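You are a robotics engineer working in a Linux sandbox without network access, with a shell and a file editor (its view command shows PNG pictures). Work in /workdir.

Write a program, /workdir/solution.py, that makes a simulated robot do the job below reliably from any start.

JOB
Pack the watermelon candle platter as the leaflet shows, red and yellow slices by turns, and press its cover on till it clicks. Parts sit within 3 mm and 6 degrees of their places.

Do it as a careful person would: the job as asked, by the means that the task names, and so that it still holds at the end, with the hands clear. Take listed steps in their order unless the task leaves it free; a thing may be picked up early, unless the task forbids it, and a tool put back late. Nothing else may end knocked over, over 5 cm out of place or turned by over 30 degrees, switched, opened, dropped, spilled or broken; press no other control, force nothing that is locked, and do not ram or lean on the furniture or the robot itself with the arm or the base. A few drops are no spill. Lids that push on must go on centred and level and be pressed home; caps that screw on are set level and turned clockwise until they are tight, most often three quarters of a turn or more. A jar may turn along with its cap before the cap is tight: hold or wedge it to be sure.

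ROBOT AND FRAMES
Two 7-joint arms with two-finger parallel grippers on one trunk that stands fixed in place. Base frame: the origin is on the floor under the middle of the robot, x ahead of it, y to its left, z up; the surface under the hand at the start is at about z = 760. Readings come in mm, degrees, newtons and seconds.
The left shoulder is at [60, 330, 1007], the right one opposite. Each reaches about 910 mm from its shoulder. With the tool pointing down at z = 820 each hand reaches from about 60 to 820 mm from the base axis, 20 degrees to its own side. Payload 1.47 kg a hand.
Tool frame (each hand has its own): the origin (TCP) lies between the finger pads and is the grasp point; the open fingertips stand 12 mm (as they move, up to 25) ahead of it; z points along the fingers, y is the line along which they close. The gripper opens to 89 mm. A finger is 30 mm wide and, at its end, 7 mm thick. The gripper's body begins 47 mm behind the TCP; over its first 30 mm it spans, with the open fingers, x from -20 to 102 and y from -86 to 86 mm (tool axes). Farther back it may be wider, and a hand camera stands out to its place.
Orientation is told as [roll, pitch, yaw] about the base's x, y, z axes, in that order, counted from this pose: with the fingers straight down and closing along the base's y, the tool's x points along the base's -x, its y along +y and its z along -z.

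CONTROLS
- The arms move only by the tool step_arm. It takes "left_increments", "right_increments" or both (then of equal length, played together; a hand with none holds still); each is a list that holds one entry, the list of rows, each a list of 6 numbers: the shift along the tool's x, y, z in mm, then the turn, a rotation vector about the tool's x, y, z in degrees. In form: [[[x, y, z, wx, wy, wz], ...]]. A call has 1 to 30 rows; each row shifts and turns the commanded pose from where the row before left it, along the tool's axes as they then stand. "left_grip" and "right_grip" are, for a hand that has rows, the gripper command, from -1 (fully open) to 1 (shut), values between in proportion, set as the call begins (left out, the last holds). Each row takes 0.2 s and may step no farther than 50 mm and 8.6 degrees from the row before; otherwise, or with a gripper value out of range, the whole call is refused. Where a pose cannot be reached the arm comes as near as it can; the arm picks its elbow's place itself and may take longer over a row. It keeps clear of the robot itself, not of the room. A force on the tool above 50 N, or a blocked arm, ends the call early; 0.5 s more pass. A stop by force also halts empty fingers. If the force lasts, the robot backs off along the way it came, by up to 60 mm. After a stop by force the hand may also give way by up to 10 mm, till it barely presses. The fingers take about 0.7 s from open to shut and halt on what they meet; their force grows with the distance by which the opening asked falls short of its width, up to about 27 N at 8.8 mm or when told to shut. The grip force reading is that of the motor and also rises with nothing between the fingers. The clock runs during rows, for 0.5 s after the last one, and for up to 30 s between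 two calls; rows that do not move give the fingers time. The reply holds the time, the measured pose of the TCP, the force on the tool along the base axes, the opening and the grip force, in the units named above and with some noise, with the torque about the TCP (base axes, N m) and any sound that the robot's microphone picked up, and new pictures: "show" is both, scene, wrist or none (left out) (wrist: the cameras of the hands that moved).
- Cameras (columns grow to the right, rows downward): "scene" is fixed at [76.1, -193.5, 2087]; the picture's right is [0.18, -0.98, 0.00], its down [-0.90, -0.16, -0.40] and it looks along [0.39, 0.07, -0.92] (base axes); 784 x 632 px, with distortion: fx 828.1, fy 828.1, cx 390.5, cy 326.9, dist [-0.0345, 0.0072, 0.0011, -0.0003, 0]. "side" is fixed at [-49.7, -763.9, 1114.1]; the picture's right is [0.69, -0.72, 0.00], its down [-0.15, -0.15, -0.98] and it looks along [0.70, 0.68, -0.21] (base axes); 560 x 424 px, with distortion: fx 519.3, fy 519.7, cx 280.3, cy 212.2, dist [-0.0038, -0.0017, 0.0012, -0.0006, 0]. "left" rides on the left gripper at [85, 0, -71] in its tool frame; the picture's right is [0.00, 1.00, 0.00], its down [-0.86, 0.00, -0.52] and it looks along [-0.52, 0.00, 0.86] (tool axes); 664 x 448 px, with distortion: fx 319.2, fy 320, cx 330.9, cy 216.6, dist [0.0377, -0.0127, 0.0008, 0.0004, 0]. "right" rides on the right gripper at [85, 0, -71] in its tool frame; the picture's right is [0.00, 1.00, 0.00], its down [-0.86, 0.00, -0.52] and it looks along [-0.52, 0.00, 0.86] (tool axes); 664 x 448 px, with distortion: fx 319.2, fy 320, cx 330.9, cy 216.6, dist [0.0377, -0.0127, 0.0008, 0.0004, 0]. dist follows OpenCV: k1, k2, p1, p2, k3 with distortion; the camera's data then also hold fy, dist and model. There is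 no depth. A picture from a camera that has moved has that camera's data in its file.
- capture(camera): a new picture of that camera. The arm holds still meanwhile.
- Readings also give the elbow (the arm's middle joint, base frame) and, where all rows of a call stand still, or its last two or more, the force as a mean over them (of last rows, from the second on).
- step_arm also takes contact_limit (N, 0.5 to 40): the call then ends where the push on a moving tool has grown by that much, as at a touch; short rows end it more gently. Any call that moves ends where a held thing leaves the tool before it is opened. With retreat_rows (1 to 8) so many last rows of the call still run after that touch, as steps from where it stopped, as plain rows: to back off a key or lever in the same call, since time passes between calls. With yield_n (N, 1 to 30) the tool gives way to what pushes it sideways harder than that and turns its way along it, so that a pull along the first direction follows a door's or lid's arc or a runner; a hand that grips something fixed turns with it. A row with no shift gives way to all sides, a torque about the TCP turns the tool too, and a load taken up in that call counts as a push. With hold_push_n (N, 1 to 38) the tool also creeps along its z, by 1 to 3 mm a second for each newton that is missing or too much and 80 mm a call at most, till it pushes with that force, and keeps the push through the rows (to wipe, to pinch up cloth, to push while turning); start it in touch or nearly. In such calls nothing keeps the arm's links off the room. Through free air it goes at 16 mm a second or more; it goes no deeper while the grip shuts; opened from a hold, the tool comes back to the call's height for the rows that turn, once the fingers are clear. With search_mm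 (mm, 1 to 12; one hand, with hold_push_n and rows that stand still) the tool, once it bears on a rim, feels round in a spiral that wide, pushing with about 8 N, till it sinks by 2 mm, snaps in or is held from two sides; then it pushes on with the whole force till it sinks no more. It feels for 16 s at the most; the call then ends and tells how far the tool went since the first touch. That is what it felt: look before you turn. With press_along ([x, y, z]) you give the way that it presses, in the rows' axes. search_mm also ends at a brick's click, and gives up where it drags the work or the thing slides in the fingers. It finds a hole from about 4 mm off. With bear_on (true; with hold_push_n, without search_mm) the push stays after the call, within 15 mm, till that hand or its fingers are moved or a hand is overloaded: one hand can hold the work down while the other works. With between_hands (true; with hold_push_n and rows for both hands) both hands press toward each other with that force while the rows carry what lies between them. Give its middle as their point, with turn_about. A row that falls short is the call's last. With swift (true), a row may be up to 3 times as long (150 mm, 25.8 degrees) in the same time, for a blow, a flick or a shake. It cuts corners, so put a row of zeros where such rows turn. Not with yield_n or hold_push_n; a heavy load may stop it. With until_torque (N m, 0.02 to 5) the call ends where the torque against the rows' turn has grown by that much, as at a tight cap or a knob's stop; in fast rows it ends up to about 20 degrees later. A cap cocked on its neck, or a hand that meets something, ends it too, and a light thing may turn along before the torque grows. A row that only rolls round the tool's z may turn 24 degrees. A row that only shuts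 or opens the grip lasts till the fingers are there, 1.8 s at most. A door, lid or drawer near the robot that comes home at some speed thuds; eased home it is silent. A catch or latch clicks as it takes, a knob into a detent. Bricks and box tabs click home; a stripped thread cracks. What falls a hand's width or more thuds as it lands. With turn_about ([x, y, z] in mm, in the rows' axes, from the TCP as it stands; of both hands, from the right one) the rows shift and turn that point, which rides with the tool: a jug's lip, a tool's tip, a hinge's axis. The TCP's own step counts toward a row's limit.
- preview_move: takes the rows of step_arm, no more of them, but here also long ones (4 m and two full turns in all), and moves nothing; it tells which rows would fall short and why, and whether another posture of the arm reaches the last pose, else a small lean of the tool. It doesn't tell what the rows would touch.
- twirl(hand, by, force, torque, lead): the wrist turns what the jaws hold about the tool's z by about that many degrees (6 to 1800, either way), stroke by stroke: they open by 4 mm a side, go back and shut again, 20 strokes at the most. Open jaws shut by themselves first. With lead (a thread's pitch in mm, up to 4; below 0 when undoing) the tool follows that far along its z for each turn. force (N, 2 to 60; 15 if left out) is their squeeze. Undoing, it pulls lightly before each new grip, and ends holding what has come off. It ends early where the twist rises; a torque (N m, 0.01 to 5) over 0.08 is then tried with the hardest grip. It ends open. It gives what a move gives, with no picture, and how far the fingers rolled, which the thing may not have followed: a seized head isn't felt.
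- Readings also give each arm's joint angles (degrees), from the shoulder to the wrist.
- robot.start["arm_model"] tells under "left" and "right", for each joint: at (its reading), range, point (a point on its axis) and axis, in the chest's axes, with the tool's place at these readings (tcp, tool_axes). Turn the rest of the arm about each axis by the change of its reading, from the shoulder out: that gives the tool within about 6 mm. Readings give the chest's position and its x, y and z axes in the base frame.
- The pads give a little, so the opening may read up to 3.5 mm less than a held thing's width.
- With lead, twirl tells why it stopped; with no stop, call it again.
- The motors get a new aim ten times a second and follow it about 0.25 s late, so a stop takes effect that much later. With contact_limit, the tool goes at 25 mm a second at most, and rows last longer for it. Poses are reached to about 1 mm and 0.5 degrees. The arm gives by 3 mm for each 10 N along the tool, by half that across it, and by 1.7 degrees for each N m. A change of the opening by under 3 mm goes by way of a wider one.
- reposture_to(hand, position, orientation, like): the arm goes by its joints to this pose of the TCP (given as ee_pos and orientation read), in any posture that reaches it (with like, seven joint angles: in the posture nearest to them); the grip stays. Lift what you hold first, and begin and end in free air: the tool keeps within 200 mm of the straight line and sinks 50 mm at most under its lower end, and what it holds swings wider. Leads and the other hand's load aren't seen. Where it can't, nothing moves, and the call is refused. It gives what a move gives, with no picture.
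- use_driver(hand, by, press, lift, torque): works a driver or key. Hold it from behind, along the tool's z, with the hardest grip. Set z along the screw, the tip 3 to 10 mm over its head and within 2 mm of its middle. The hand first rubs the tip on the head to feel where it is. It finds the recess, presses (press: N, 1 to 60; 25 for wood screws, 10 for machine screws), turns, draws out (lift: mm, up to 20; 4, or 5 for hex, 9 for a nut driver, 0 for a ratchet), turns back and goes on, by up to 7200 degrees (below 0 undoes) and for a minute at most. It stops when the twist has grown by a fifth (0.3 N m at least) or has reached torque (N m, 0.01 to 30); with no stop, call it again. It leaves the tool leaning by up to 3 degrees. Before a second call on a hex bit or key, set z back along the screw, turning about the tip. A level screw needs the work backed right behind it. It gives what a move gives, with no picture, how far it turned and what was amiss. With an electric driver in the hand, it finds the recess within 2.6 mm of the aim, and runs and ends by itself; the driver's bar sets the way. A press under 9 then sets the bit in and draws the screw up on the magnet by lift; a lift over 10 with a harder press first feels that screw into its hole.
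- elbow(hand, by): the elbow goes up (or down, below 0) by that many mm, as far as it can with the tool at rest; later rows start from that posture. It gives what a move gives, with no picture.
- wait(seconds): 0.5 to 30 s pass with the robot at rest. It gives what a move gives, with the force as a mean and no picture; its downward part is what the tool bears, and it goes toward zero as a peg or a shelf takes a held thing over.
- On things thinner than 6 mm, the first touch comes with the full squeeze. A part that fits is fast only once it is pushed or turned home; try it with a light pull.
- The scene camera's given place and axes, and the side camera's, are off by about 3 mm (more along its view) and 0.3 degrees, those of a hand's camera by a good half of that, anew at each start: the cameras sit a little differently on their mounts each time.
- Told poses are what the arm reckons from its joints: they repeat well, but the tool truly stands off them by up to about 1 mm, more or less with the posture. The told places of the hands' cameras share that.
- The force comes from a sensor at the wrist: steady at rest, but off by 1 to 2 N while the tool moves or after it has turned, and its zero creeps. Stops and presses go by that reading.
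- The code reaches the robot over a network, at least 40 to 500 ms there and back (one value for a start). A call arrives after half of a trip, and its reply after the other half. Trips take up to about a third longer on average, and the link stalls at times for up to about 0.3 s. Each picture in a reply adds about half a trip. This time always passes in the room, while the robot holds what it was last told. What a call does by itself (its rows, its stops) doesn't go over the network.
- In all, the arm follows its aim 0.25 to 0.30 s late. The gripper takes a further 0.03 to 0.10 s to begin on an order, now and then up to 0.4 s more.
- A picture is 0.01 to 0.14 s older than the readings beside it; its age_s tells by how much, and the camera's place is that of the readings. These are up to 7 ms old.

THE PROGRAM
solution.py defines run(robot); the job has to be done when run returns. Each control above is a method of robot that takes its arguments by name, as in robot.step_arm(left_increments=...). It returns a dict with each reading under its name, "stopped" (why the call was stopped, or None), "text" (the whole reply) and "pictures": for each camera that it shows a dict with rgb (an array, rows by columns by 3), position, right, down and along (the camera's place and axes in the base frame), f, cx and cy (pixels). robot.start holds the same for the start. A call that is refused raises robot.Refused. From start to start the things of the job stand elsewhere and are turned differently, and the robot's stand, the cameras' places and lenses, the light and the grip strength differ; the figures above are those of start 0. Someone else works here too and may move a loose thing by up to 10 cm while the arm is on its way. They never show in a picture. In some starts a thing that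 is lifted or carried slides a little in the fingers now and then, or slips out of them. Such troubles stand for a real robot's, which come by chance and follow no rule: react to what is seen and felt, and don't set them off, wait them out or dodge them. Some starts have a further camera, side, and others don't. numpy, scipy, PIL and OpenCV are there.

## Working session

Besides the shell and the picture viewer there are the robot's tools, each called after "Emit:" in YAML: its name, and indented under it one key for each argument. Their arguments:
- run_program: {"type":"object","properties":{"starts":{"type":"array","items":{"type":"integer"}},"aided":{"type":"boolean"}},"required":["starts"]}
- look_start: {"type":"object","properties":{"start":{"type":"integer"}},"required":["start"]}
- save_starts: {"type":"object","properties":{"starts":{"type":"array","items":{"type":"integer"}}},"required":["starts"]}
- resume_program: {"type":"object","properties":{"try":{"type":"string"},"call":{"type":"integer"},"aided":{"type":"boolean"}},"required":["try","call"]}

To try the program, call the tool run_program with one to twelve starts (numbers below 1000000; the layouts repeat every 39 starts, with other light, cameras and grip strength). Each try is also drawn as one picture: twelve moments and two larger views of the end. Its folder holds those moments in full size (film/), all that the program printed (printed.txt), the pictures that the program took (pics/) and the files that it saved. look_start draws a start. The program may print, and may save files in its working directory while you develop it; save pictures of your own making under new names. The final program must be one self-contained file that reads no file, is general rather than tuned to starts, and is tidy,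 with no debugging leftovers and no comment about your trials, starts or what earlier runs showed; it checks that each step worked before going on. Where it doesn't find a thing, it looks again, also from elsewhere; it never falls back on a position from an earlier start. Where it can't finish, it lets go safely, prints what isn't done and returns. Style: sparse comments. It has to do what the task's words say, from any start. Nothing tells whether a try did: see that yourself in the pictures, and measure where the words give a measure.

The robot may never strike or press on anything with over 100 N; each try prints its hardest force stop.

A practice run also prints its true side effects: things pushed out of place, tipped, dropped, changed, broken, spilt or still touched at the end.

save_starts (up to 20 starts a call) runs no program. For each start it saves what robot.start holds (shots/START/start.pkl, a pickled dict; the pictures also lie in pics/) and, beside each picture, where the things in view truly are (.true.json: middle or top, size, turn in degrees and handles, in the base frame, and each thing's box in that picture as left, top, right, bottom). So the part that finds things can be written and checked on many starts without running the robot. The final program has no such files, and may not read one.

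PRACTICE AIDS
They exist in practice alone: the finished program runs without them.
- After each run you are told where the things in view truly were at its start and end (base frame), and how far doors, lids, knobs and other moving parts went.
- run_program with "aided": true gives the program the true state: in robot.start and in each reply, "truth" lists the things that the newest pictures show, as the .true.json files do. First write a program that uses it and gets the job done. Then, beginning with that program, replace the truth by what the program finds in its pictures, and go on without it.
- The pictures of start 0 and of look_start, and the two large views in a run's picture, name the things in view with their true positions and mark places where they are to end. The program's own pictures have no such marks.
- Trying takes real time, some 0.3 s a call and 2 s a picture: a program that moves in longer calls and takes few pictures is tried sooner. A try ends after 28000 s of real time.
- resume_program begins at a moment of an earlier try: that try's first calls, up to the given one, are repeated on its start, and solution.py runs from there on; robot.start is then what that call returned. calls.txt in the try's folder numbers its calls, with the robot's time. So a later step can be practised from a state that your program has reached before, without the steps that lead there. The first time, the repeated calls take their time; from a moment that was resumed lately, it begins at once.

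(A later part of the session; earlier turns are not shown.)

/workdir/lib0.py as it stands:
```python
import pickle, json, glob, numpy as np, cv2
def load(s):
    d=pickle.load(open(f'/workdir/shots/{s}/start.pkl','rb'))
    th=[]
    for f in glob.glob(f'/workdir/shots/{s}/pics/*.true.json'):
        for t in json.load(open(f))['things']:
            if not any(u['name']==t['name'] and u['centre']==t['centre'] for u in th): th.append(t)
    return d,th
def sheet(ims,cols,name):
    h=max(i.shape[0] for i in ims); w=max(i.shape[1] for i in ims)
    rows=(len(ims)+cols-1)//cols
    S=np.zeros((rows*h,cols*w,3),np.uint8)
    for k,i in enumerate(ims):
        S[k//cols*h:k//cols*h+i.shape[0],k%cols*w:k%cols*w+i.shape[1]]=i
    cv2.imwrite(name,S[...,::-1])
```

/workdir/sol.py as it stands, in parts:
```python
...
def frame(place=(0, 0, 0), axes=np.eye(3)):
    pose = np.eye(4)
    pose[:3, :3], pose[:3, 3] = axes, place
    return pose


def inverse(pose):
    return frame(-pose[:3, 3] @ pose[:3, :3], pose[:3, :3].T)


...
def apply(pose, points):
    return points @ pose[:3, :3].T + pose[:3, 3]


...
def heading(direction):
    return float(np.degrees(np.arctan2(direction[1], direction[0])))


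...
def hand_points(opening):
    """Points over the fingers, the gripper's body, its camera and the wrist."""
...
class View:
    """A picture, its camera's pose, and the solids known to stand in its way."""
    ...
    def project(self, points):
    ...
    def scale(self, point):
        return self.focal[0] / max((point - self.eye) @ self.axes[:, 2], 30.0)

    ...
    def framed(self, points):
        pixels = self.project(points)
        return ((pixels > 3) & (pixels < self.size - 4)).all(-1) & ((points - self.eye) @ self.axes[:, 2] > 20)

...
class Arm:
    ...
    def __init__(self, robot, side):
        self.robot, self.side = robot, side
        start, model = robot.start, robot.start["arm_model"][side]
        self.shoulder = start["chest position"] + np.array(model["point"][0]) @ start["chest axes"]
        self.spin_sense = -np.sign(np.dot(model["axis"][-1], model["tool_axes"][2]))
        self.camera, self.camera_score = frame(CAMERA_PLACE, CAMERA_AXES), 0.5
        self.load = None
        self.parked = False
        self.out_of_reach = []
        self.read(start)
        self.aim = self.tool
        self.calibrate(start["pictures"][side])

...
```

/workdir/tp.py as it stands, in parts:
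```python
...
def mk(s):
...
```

```bash
cd /workdir && export OMP_NUM_THREADS=1 OPENBLAS_NUM_THREADS=1 && python3 - <<'E'
from lib0 import load
for s in (16,37):
    d,th=load(s)
    for t in th: print(s,{k:v for k,v in t.items() if k in('name','centre','size','yaw','tilt')})
d,th=load(16)
print(d['arm_model']['right'])
E
./lg 9_16 110 135 230; ./lg 9_16 196 225 230
```

```text
16 {'name': 'round gift platter', 'centre': [557.0, 12.0, 772.0], 'size': [170.0, 170.0, 24.0], 'yaw': -87.0, 'tilt': 0}
16 {'name': 'round white candle', 'centre': [323.0, -231.0, 778.0], 'size': [36.0, 36.0, 54.0], 'yaw': -99.0, 'tilt': 90}
16 {'name': 'red slice candle', 'centre': [395.0, 313.0, 785.0], 'size': [44.0, 64.0, 32.0], 'yaw': 46.0, 'tilt': 0}
16 {'name': 'yellow slice candle', 'centre': [398.0, 192.0, 785.0], 'size': [44.0, 64.0, 32.0], 'yaw': 92.0, 'tilt': 0}
16 {'name': 'red slice candle', 'centre': [587.0, 182.0, 785.0], 'size': [44.0, 64.0, 32.0], 'yaw': -110.0, 'tilt': 0}
16 {'name': 'yellow slice candle', 'centre': [506.0, 331.0, 785.0], 'size': [44.0, 64.0, 32.0], 'yaw': 62.0, 'tilt': 0}
16 {'name': 'red slice candle', 'centre': [504.0, 201.0, 785.0], 'size': [44.0, 64.0, 32.0], 'yaw': -90.0, 'tilt': 0}
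16 {'name': 'yellow slice candle', 'centre': [622.0, 296.0, 785.0], 'size': [44.0, 64.0, 32.0], 'yaw': 117.0, 'tilt': 0}
16 {'name': 'clear platter cover', 'centre': [562.0, -201.0, 813.0], 'size': [159.0, 159.0, 89.0], 'yaw': -6.0, 'tilt': 0}
16 {'name': 'platter cover board', 'centre': [503.0, -214.0, 764.0], 'size': [200.0, 260.0, 9.0], 'yaw': -97.0, 'tilt': 0}
16 {'name': 'slice candle board', 'centre': [514.0, 247.0, 764.0], 'size': [200.0, 260.0, 9.0], 'yaw': -102.0, 'tilt': 0}
16 {'name': 'platter leaflet', 'centre': [810.0, -150.0, 893.0], 'size': [420.0, 193.0, 265.0], 'yaw': -90.0, 'tilt': 0}
37 {'name': 'round gift platter', 'centre': [608.0, -87.0, 772.0], 'size': [170.0, 170.0, 24.0], 'yaw': -82.0, 'tilt': 0}
37 {'name': 'round white candle', 'centre': [438.0, -339.0, 778.0], 'size': [36.0, 36.0, 54.0], 'yaw': -90.0, 'tilt': 90}
37 {'name': 'red slice candle', 'centre': [481.0, 238.0, 785.0], 'size': [44.0, 64.0, 32.0], 'yaw': -144.0, 'tilt': 0}
37 {'name': 'yellow slice candle', 'centre': [464.0, 38.0, 782.0], 'size': [44.0, 64.0, 32.0], 'yaw': -174.0, 'tilt': 11}
37 {'name': 'red slice candle', 'centre': [721.0, 71.0, 785.0], 'size': [44.0, 64.0, 32.0], 'yaw': -68.0, 'tilt': 0}
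37 {'name': 'yellow slice candle', 'centre': [602.0, 191.0, 785.0], 'size': [44.0, 64.0, 32.0], 'yaw': 92.0, 'tilt': 0}
37 {'name': 'red slice candle', 'centre': [595.0, 97.0, 785.0], 'size': [44.0, 64.0, 32.0], 'yaw': -82.0, 'tilt': 0}
37 {'name': 'yellow slice candle', 'centre': [720.0, 215.0, 785.0], 'size': [44.0, 64.0, 32.0], 'yaw': -14.0, 'tilt': 0}
37 {'name': 'clear platter cover', 'centre': [657.0, -313.0, 813.0], 'size': [159.0, 159.0, 89.0], 'yaw': -93.0, 'tilt': 0}
37 {'name': 'slice candle board', 'centre': [598.0, 144.0, 764.0], 'size': [200.0, 260.0, 9.0], 'yaw': -94.0, 'tilt': 0}
37 {'name': 'platter cover board', 'centre': [617.0, -311.0, 764.0], 'size': [200.0, 260.0, 9.0], 'yaw': -93.0, 'tilt': 0}
{'at': [83.35, -16.92, -49.94, 115.24, -13.2, 76.25, -142.1], 'range': [[-175.0, 175.0], [-116.0, 118.0], [-175.0, 175.0], [-3.0, 181.0], [-175.0, 175.0], [-95.0, 178.0], [-175.0, 175.0]], 'point': [[60.0, -330.0, 0.0], [60.0, -330.0, 0.0], [50.1, -414.7, 280.3], [93.8, -387.3, 290.1], [381.4, -186.0, 281.7], [381.4, -186.0, 281.7], [441.3, -139.3, 184.6]], 'axis': [[0.0, 0.0, 1.0], [-0.9933, 0.1158, 0.0], [-0.0337, -0.2891, 0.9567], [-0.5545, 0.8018, 0.2228], [0.7665, 0.5964, -0.2385], [-0.6139, 0.7894, 0.0011], [-0.0014, 0.0003, -1.0]], 'slides': [False, False, False, False, False, False, False], 'tcp': [441.1, -139.2, 34.8], 'tool_axes': [[-1.0, 0.0005, 0.0014], [0.0005, 1.0, 0.0003], [-0.0014, 0.0003, -1.0]]}
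  #110 step r n4 [517.5, -14.4, 841.8] [-0.1, -0.6, -57.7] F [-0.1, 0.1, -0.6] w 52.1 q [-14.  51. -78.] t 189.7 
  #111 step r n4 [517.8, -13.8, 878.7] [-0.1, -0.6, -57.7] F [0.1, -0.1, -0.1] w 88.8 q [-13.  56. -79.] t 191.1 
LOOK 34 (#111) 0.3s pla [556.2  11.3 759.9] y-28.0 t0.1 s0.78
   packed 1 [-0.1  0.3 -0.   0.   0.   0.9] s0.89 | 5 [-0.3  1.8 -0.  -0.   0.   0.8] s0.90 | 3 [-0.2  1.2 -0.  -0.  -0.   0.3] s0.84 | 2 [ 0.1  0.3 -0.   0.  -0.  -0. ] s0.98 | 0 [-0.   1.1  0.   0.   0.   0.5] s0.91 | 4 [-0.2  0
PLAN whi [ 322.3 -230.5  781.8] y-12.0 t92.4 s0.97 left lean 65 open 50.0 slot None cost 21.6
  #113 step r n15 [309.3, -519.2, 1026.5] [-0.2, -0.2, -138.2] F [-0.1, 0.2, -0.1] w 88.8 q [ -5.  76. -74.] t 196.1 
  #115 step l n26 [281.3, -223.6, 855.1] [-0.2, -27.3, -8.7] F [0.7, 1.2, -1.0] w 88.8 q [-62.  56. -74.] t 201.9 
LOOK 35 (#115) 0.2s pla [545.    9.2 758.9] y-28.3 t0.1 s0.57
   packed 1 [-0.1  0.3 -0.   0.   0.   0.9] s0.89 | 5 [-0.3  1.8 -0.  -0.   0.   0.8] s0.90 | 3 [-0.2  1.2 -0.  -0.  -0.   0.3] s0.84 | 2 [ 0.1  0.3 -0.   0.  -0.  -0. ] s0.98 | 0 [-0.   1.1  0.   0.   0.   0.5] s0.91 | 4 [-0.2  0
  #116 step l n8 [302.6, -226.0, 819.9] [-0.2, -26.6, -9.1] F [0.5, 1.5, -1.0] w 50.0 q [-65.  53. -74.] t 204.4 
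LOOK 36 (#116) 0.4s pla [545.2   9.1 758.8] y-28.1 t0.1 s0.52
   packed 1 [-0.1  0.3 -0.   0.   0.   0.9] s0.89 | 5 [-0.3  1.8 -0.  -0.   0.   0.8] s0.90 | 3 [-0.2  1.2 -0.  -0.  -0.   0.3] s0.84 | 2 [ 0.1  0.3 -0.   0.  -0.  -0. ] s0.98 | 0 [-0.   1.1  0.   0.   0.   0.5] s0.91 | 4 [-0.2  0
  #117 step l n6 [311.9, -228.2, 801.0] [-0.1, -24.0, -8.7] F [0.1, -0.2, -0.2] w 50.0 q [-64.  52. -76.] t 206.7 
  #118 step l n2 [314.3, -228.8, 797.4] [-0.1, -24.0, -8.7] F [-0.2, 0.0, 0.3] w 50.0 q [-64.  52. -76.] t 207.7 
  #119 step l n1 [314.0, -228.6, 797.2] [-0.1, -24.0, -8.7] F [-0.3, 0.1, -0.3] w 35.6 q [-64.  52. -76.] t 208.9 
  #120 step l n4 [314.4, -228.0, 819.5] [-0.1, -24.0, -8.7] F [-0.2, 0.1, -0.9] w 35.6 q [-62.  53. -78.] t 210.3 
  #121 step l n2 [314.4, -228.0, 819.2] [-0.1, -24.0, -8.7] F [0.0, 0.1, -0.5] w 35.6 q [-62.  53. -78.] t 211.3 
LOAD white candle shift [-1.3  0.   0.7] turn [-0.   0.  -0.1] s0.91
LOOK 37 (#121) 0.3s pla [544.2   9.7 758.7] y-26.8 t0.1 s0.52
   packed 1 [-0.1  0.3 -0.   0.   0.   0.9] s0.89 | 5 [-0.3  1.8 -0.  -0.   0.   0.8] s0.90 | 3 [-0.2  1.2 -0.  -0.  -0.   0.3] s0.84 | 2 [ 0.1  0.3 -0.   0.  -0.  -0. ] s0.98 | 0 [-0.   1.1  0.   0.   0.   0.5] s0.91 | 4 [-0.2  0
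SET_DOWN
  #122 preview ['left hand would fall short: row 8, 9, 10, 11, 12, 13, 14, 15, 16, 17, 18, 19 (row 8: the arm would meet the other arm; short by 1.0 mm and 8.0 degrees']
  #123 elbo l n0 [314.5, -228.4, 819.3] [-0.2, -24.1, -8.6] F [-0.3, 0.0, -0.4] w 35.6 q [-50.  45. -84.] t 213.2 ['left hand out of reach, approached as far as the arm can: row 1']
  #124 preview ['left hand would fall short: row 8, 9, 10, 11, 12, 13, 14, 15, 16, 17, 18, 19 (row 8: the arm would meet the other arm; short by 2.0 mm and 9.0 degrees']
  #125 step l n10 [313.5, -228.3, 1000.0] [-0.2, -23.9, -8.8] F [0.0, -0.4, -0.7] w 35.6 q [-36.  64. -99.] t 215.9 
  #126 reposture_to REFUSED it found no way there; nothing moved
FREE_HANDS
SET_DOWN
  #127 preview ['left hand would fall short: row 11, 12, 13, 14, 15, 16, 17, 18, 19 (row 11: the arm would meet the other arm; short by 8.0 mm and 12.0 degrees; no cle']
  #128 elbo l n0 [313.6, -228.2, 1000.3] [-0.2, -24.0, -8.8] F [-0.1, 0.0, -0.6] w 35.6 q [-36.  64. -99.] t 217.4 ['left hand out of reach, approached as far as the arm can: row 1']
  #129 preview ['left hand would fall short: row 11, 12, 13, 14, 15, 16, 17, 18, 19 (row 11: the arm would meet the other arm; short by 8.0 mm and 12.0 degrees; no cle']
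  #130 step l n1 [313.6, -228.2, 1000.3] [-0.2, -24.0, -8.8] F [-0.1, 0.1, -0.6] w 35.6 q [-36.  64. -99.] t 218.3 
  #131 reposture_to REFUSED it found no way there; nothing moved
  #132 step l n30 [313.9, -228.2, 941.5] [-0.2, -24.0, -8.7] F [-0.2, 0.1, -0.2] w 35.6 q [-39.  57. -95.] t 225.0 
  #133 step l n30 [314.1, -228.5, 882.8] [-0.2, -24.0, -8.7] F [0.1, -0.3, -0.4] w 35.6 q [-44.  51. -89.] t 231.6 
  #134 step l n30 [314.6, -229.1, 823.4] [-0.2, -24.1, -8.6] F [0.2, 0.0, -0.5] w 35.6 q [-50.  46. -84.] t 238.2 
  #135 step l n13 [314.2, -229.0, 797.9] [-0.2, -24.0, -8.6] F [0.1, 0.0, -0.5] w 35.6 q [-52.  44. -81.] t 241.4 
RELEASE
  #196 step l n23 [311.2, 520.9, 1025.6] [0.2, 0.1, 130.1] F [-1.7, -2.4, 0.7] w 88.8 q [-18.  79. -69.] t 359.8 
LOOK 49 (#197) 0.1s pla [556.5  12.4 760.1] y-28.1 t0.0 s0.71
   packed 1 [-0.1  0.3 -0.   0.   0.   0.9] s0.89 | 5 [-0.3  1.8 -0.  -0.   0.   0.8] s0.90 | 3 [-0.2  1.2 -0.  -0.  -0.   0.3] s0.84 | 2 [ 0.1  0.3 -0.   0.  -0.  -0. ] s0.98 | 0 [-0.   1.1  0.   0.   0.   0.5] s0.91 | 4 [-0.2  0
PLAN whi [ 323.9 -228.6  786.2] y0.9 t93.2 s0.99 left lean 65 open 50.0 slot None cost 21.6
  #199 step l n25 [284.3, -224.2, 858.9] [0.6, -28.1, -8.6] F [-0.2, 0.0, 0.1] w 88.8 q [-52.  51. -79.] t 365.8 
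LOOK 50 (#199) 0.3s pla [545.3   9.  759. ] y-27.9 t0.2 s0.59
   packed 1 [-0.1  0.3 -0.   0.   0.   0.9] s0.89 | 5 [-0.3  1.8 -0.  -0.   0.   0.8] s0.90 | 3 [-0.2  1.2 -0.  -0.  -0.   0.3] s0.84 | 2 [ 0.1  0.3 -0.   0.  -0.  -0. ] s0.98 | 0 [-0.   1.1  0.   0.   0.   0.5] s0.91 | 4 [-0.2  0
  #200 step l n8 [304.9, -225.9, 820.2] [0.4, -25.9, -9.0] F [0.1, -0.1, 0.1] w 50.0 q [-54.  47. -80.] t 368.4 
LOOK 51 (#200) 3.0s pla [545.3   9.  759. ] y-27.9 t0.2 s0.00
   packed 1 [-0.1  0.3 -0.   0.   0.   0.9] s0.89 | 5 [-0.3  1.8 -0.  -0.   0.   0.8] s0.90 | 3 [-0.2  1.2 -0.  -0.  -0.   0.3] s0.84 | 2 [ 0.1  0.3 -0.   0.  -0.  -0. ] s0.98 | 0 [-0.   1.1  0.   0.   0.   0.5] s0.91 | 4 [-0.2  0
  #201 step l n5 [315.6, -227.1, 799.3] [0.4, -25.9, -8.9] F [-0.1, 0.3, 0.2] w 50.0 q [-56.  45. -79.] t 373.1 
  #202 step l n2 [317.3, -226.8, 795.5] [0.4, -25.9, -8.9] F [-0.1, -0.1, 0.1] w 50.0 q [-56.  45. -79.] t 374.1 
  #203 step l n1 [317.2, -226.8, 795.5] [0.4, -25.9, -8.9] F [0.0, 0.0, 0.0] w 35.6 q [-56.  45. -79.] t 375.4 
  #204 step l n4 [317.7, -227.2, 817.5] [0.4, -25.9, -9.0] F [0.1, -0.1, -0.7] w 35.6 q [-54.  46. -81.] t 376.8 
  #205 step l n2 [317.6, -227.2, 817.2] [0.4, -25.9, -9.0] F [0.1, -0.2, -0.7] w 35.6 q [-54.  46. -81.] t 377.7 
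LOAD white candle shift [ 0.1  0.  -1.6] turn [-0.   1.6 -0.4] s0.84
LOOK 52 (#205) 0.3s pla [544.5   9.7 758.4] y-26.5 t0.1 s0.52
   packed 1 [-0.1  0.3 -0.   0.   0.   0.9] s0.89 | 5 [-0.3  1.8 -0.  -0.   0.   0.8] s0.90 | 3 [-0.2  1.2 -0.  -0.  -0.   0.3] s0.84 | 2 [ 0.1  0.3 -0.   0.  -0.  -0. ] s0.98 | 0 [-0.   1.1  0.   0.   0.   0.5] s0.91 | 4 [-0.2  0
SET_DOWN
  #206 preview ['left hand would fall short: row 14, 15, 16, 17, 18, 19 (row 14: the arm would meet the other arm; short by 2.0 mm and 6.0 degrees; no clear posture re']
  #207 elbo l n0 [317.8, -227.4, 817.6] [0.4, -26.0, -8.9] F [-0.1, 0.0, -0.3] w 35.6 q [-46.  42. -85.] t 379.9 ['left hand out of reach, approached as far as the arm can: row 1']
  #208 preview ['left hand would fall short: row 14, 15, 16, 17, 18, 19 (row 14: the arm would meet the other arm; short by 2.0 mm and 6.0 degrees; no clear posture re']
  #209 step l n10 [317.7, -228.1, 999.6] [0.4, -25.9, -9.1] F [0.2, -0.2, -0.5] w 35.6 q [ -34.   62. -100.] t 382.6 
  #210 repo l n0 [388.2, -225.2, 999.7] [-0.8, 63.5, -150.6] F [-0.7, -3.2, -1.1] w 35.6 q [-50.  96. 110.] t 388.2 
  #211 step l n8 [387.8, -225.4, 928.7] [-0.5, 63.3, -150.3] F [-0.8, -3.1, -1.0] w 35.6 q [-83. 108. 123.] t 390.7 ['left hand out of reach, approached as far as the arm can: row 5 (row 5: the arm would meet the other arm; short 
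SETBACK the left arm did not get where it was sent
FREE_HANDS
SET_DOWN
  #212 preview ['left hand would fall short: row 2, 3, 4, 5, 6 (row 2: the arm would meet the other arm; short by 18.0 mm and 0.0 degrees; no clear posture reaches the']
  #213 elbo l n0 [387.8, -225.4, 929.0] [-0.5, 63.3, -150.3] F [-0.7, -3.2, -1.1] w 35.6 q [-83. 108. 123.] t 392.2 ['left hand out of reach, approached as far as the arm can: row 1']
  #214 preview ['left hand would fall short: row 2, 3, 4, 5, 6 (row 2: the arm would meet the other arm; short by 18.0 mm and 0.0 degrees; no clear posture reaches the']
  #215 step l n4 [387.5, -224.9, 1000.9] [-0.4, 63.2, -150.3] F [-0.4, -3.4, -0.9] w 35.6 q [-82. 111. 116.] t 393.7 
  #216 repo l n0 [388.4, -225.3, 999.5] [-0.5, 63.3, -150.4] F [-0.8, -3.1, -1.4] w 35.6 q [-82. 111. 116.] t 394.5 
  #217 step l n8 [388.1, -225.1, 928.6] [-0.5, 63.3, -150.3] F [-0.6, -3.2, -1.0] w 35.6 q [-81. 108. 123.] t 396.1 ['left hand out of reach, approached as far as the arm can: row 5 (row 5: the arm would meet the other arm; short 
SETBACK the left arm did not get where it was sent
  #218 step l n30 [388.0, -225.0, 928.8] [-0.5, 63.3, -150.3] F [-0.1, 0.2, -0.4] w 35.6 q [-81. 108. 123.] t 402.7 
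  #219 step l n30 [388.0, -225.0, 928.8] [-0.5, 63.3, -150.3] F [-0.1, -0.1, -0.5] w 35.6 q [-81. 108. 123.] t 409.3 
  #220 step l n7 [388.1, -225.0, 928.9] [-0.5, 63.3, -150.3] F [0.1, 0.1, -0.4] w 35.6 q [-81. 108. 123.] t 411.3 
RELEASE
  #221 step l n1 [388.0, -225.1, 928.9] [-0.4, 63.3, -150.3] F [0.0, -0.1, 0.2] w 43.5 q [-81. 108. 123.] t 412.3 ['heard: thud']
  #222 step l n4 [381.4, -228.8, 954.8] [-0.4, 63.3, -150.3] F [0.0, 0.1, -0.3] w 43.5 q [-80. 109. 120.] t 413.7 
  #223 step l n4 [371.8, -234.9, 967.0] [-0.5, 63.3, -150.3] F [0.0, -0.1, 0.2] w 88.3 q [-81. 111. 119.] t 414.7 ['left hand out of reach, approached as far as the arm can: row 2 (row 2: the arm would meet the other arm; short by
LOOK 53 (#223) 1.1s pla [554.1  11.3 758.7] y-27.9 t0.1 s0.69
   packed 1 [-0.1  0.3 -0.   0.   0.   0.9] s0.89 | 5 [-0.3  1.8 -0.  -0.   0.   0.8] s0.90 | 3 [-0.2  1.2 -0.  -0.  -0.   0.3] s0.84 | 2 [ 0.1  0.3 -0.   0.  -0.  -0. ] s0.98 | 0 [-0.   1.1  0.   0.   0.   0.5] s0.91 | 4 [-0.2  0
SURVEY
  #225 step l n23 [311.0, 520.5, 1027.4] [0.0, 0.1, -52.8] F [0.2, 1.8, 0.8] w 88.3 q [-20.  80. 110.] t 421.3 
LOOK 54 (#226) 0.1s pla [556.5  12.5 760.1] y-28.0 t0.0 s0.72
   packed 1 [-0.1  0.3 -0.   0.   0.   0.9] s0.89 | 5 [-0.3  1.8 -0.  -0.   0.   0.8] s0.90 | 3 [-0.2  1.2 -0.  -0.  -0.   0.3] s0.84 | 2 [ 0.1  0.3 -0.   0.  -0.  -0. ] s0.98 | 0 [-0.   1.1  0.   0.   0.   0.5] s0.91 | 4 [-0.2  0
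PLAN whi [ 402.7 -216.   788.8] y-0.0 t0.3 s1.00 right lean 0 open 50.0 slot white candle cost 1.0
```

```bash
cd /workdir && ls shots/16/pics shots/37/pics; python3 - <<'E'
import cv2,glob
from lib0 import sheet
ims=[]
for s in (16,37):
    ims.append(cv2.imread(glob.glob(f'shots/{s}/pics/*scene.png')[0])[...,::-1].copy())
sheet(ims,2,'v/a.png')
E
```

```text
shots/16/pics:
000_left.json
000_left.png
000_left.true.json
000_right.json
000_right.png
000_right.true.json
000_scene.json
000_scene.png
000_scene.true.json
000_side.json
000_side.png
000_side.true.json

shots/37/pics:
000_left.json
000_left.png
000_left.true.json
000_right.json
000_right.png
000_right.true.json
000_scene.json
000_scene.png
000_scene.true.json
000_side.json
000_side.png
000_side.true.json
```

View /workdir/v/a.png

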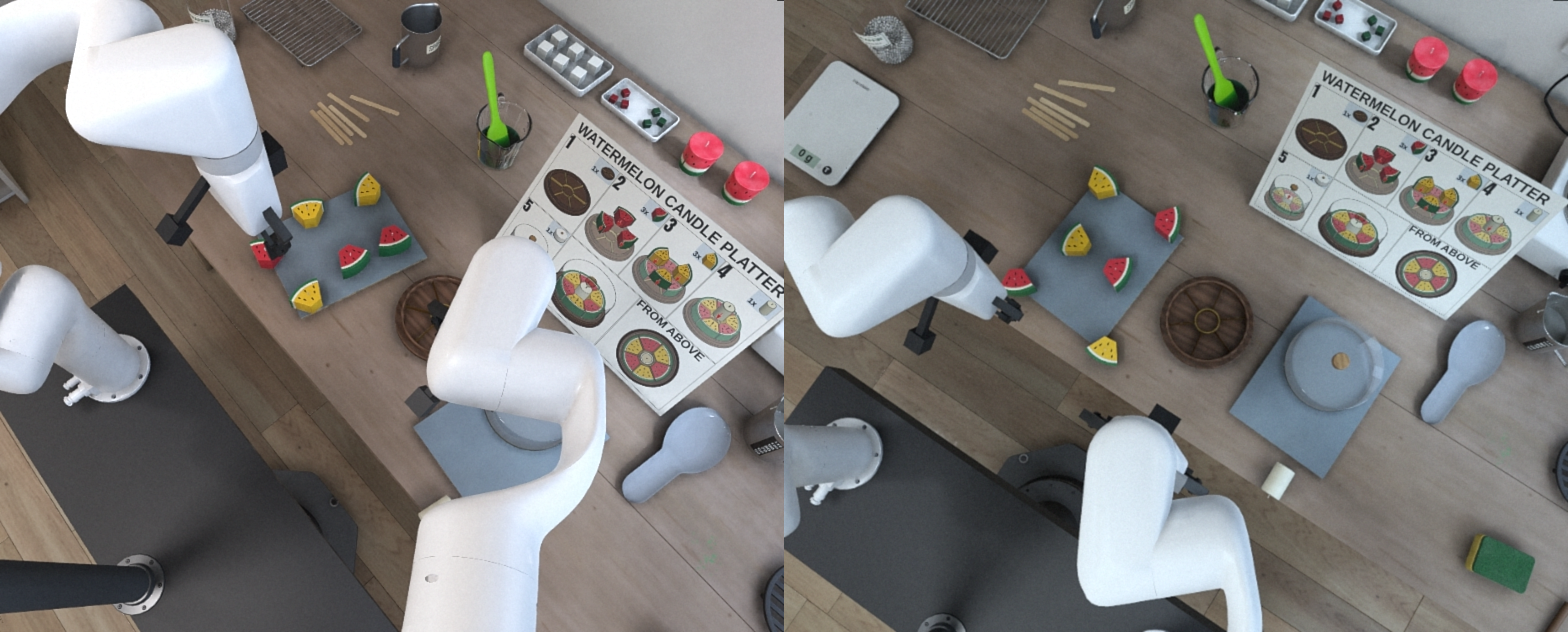

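```bash
cd /workdir && ./lg 10_69 55 64 330 'packed|truth'; ls runs/010_start69 runs/010_start69/film; sed -n 58,64p runs/010_start69/calls.txt | cut -c1-300
```

```text
  #55 step r n1 [700.0, -120.3, 811.2] [0.1, 0.0, 177.2] F [-0.1, -0.2, 0.1] w 52.0 q [ 7. 62. 18.] t 123.2 
  #56 step r n4 [699.9, -120.3, 841.6] [0.1, 0.1, 177.1] F [-0.1, -0.1, -0.4] w 52.0 q [ 7. 65. 18.] t 124.9 
  #57 step r n4 [700.2, -120.1, 878.3] [0.1, 0.1, 177.1] F [-0.2, -0.1, 0.0] w 88.7 q [ 6. 70. 18.] t 126.5 
LOOK 15 (#57) 0.2s pla [702.1 -73.8 759.3] y-32.8 t0.1 s0.82
   loose yel [644.  274.7 776.9] y-44.7 t0.2 s0.98 | yel [565.2 -63.4 775.2] y-173.1 t0.0 s0.89 | yel [748.3 275.1 776.3] y-153.8 t0.0 s0.88 | whi [ 520.6 -383.4  796.9] y0.0 t0.3 s1.00 | cov [ 650.7 -317.9  857.1] y-0.0 t1.7 s1.00 | red [809.6  83.7 776.1] y148.6 t0.2 s0.79
PLAN red [809.6  83.7 776.1] y148.6 t0.2 s0.79 right lean 65 open 58.0 slot None cost 23.1
  #59 step r n22 [768.3, 18.1, 813.0] [0.5, 64.8, -120.9] F [-0.2, -0.6, 0.4] w 88.7 q [  38.    3. -106.] t 132.7 
LOOK 16 (#59) 0.1s pla [702.1 -73.8 759.3] y-32.8 t0.1 s0.00
   loose yel [644.  274.7 776.9] y-44.7 t0.2 s0.98 | yel [565.2 -63.4 775.2] y-173.1 t0.0 s0.89 | yel [748.3 275.1 776.3] y-153.8 t0.0 s0.64 | whi [ 520.6 -383.4  796.9] y0.0 t0.3 s1.00 | cov [ 650.7 -317.9  857.1] y-0.0 t1.7 s1.00 | red [809.3  83.  775.1] y148.4 t0.0 s0.99
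  #60 step r n6 [784.1, 41.7, 799.2] [-0.8, 64.8, -122.5] F [-0.1, -0.7, 0.3] w 58.0 q [  37.    6. -102.] t 135.1 
LOOK 17 (#60) 0.1s pla [702.1 -73.8 759.3] y-32.8 t0.1 s0.00
   loose yel [644.  274.7 776.9] y-44.7 t0.2 s0.98 | yel [565.2 -63.4 775.2] y-173.1 t0.0 s0.89 | yel [753.7 274.3 783. ] y-153.5 t0.0 s0.99 | whi [ 520.6 -383.4  796.9] y0.0 t0.3 s1.00 | cov [ 650.7 -317.9  857.1] y-0.0 t1.7 s1.00 | red [809.4  82.8 775.3] y148.4 t0.0 s0.99
  #61 step r n6 [787.8, 47.6, 797.4] [0.8, 64.7, -120.9] F [-0.4, -0.3, 1.8] w 58.0 q [  36.    6. -101.] t 137.2 ["stopped in row 4 (right hand): the force on the tool changed by as much as was asked; the commanded pose now lies on the row's line, as far along as t"]
SETBACK the fingers met something beside the red slice
FREE_HANDS
  #62 step r n1 [787.7, 47.7, 797.0] [-0.5, 64.7, -122.0] F [0.6, 0.6, 2.0] w 64.1 q [  36.    7. -101.] t 138.5 
  #63 step r n4 [783.6, 41.1, 821.7] [-0.4, 64.9, -122.0] F [-0.1, 0.2, 0.2] w 64.1 q [  37.    6. -100.] t 140.2 
  #64 step r n4 [772.1, 22.8, 843.8] [-0.5, 64.9, -122.0] F [-0.1, 0.0, -0.2] w 88.7 q [  38.    4. -101.] t 141.9 
SURVEY
runs/010_start69:
calls.txt
film
film.png
log.txt
looks.pkl
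pics
printed.txt
solution.py

runs/010_start69/film:
00_0s.png
01_17s.png
02_36s.png
03_53s.png
04_71s.png
05_91s.png
06_122s.png
07_148s.png
08_169s.png
09_190s.png
10_224s.png
11_254s.png
58 127.5 s preview_move
59 132.7 s step_arm
60 135.1 s step_arm
61 137.2 s step_arm
62 138.5 s step_arm
63 140.2 s step_arm
64 141.9 s step_arm
```

```bash
cd /workdir && export OMP_NUM_THREADS=1 OPENBLAS_NUM_THREADS=1 && cat > t12.py <<'E'
from sol import *
from lib0 import load,sheet
from tp import mk
ims=[]
for s in range(39):
    d,th=load(s)
    if 'side' not in d['pictures']: continue
    p=d['pictures']['side']
    axes=Rotation.from_matrix(np.transpose([p[k] for k in("right","down","along")])).as_matrix()
    v=View(p,frame(p['position'],axes));j=mk(s)
    for a in j.arms:
        if not v.framed(apply(a.tool,np.array([[0,0,0],[0,0,-200.]]))).all():continue
        e=apply(inverse(a.tool),v.eye)
        f=2.2/v.scale(a.tool[:3,3])/1.6
        im=cv2.resize(p['rgb'],None,fx=f,fy=f,interpolation=cv2.INTER_CUBIC)
        for u in v.project(apply(a.tool,hand_points(89))):cv2.circle(im,tuple(((u+.5)*f).astype(int)),2,(255,0,0),-1)
        u=(v.project(apply(a.tool,np.array([0,0,-130.])))*f).astype(int)+300
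        im=cv2.copyMakeBorder(im,300,300,300,300,0)[u[1]-250:u[1]+230,u[0]-200:u[0]+200].copy()
        cv2.putText(im,'%d %s h%.0f d%.0f'%(s,a.side,heading(e),np.linalg.norm(e)),(5,470),0,.6,(255,255,0),2)
        ims.append((np.linalg.norm(e),im))
ims=[i for _,i in sorted(ims,key=lambda t:t[0])][:8]
sheet(ims,4,'v/a.png')
E
python3 t12.py
```

```text
(no output)
```

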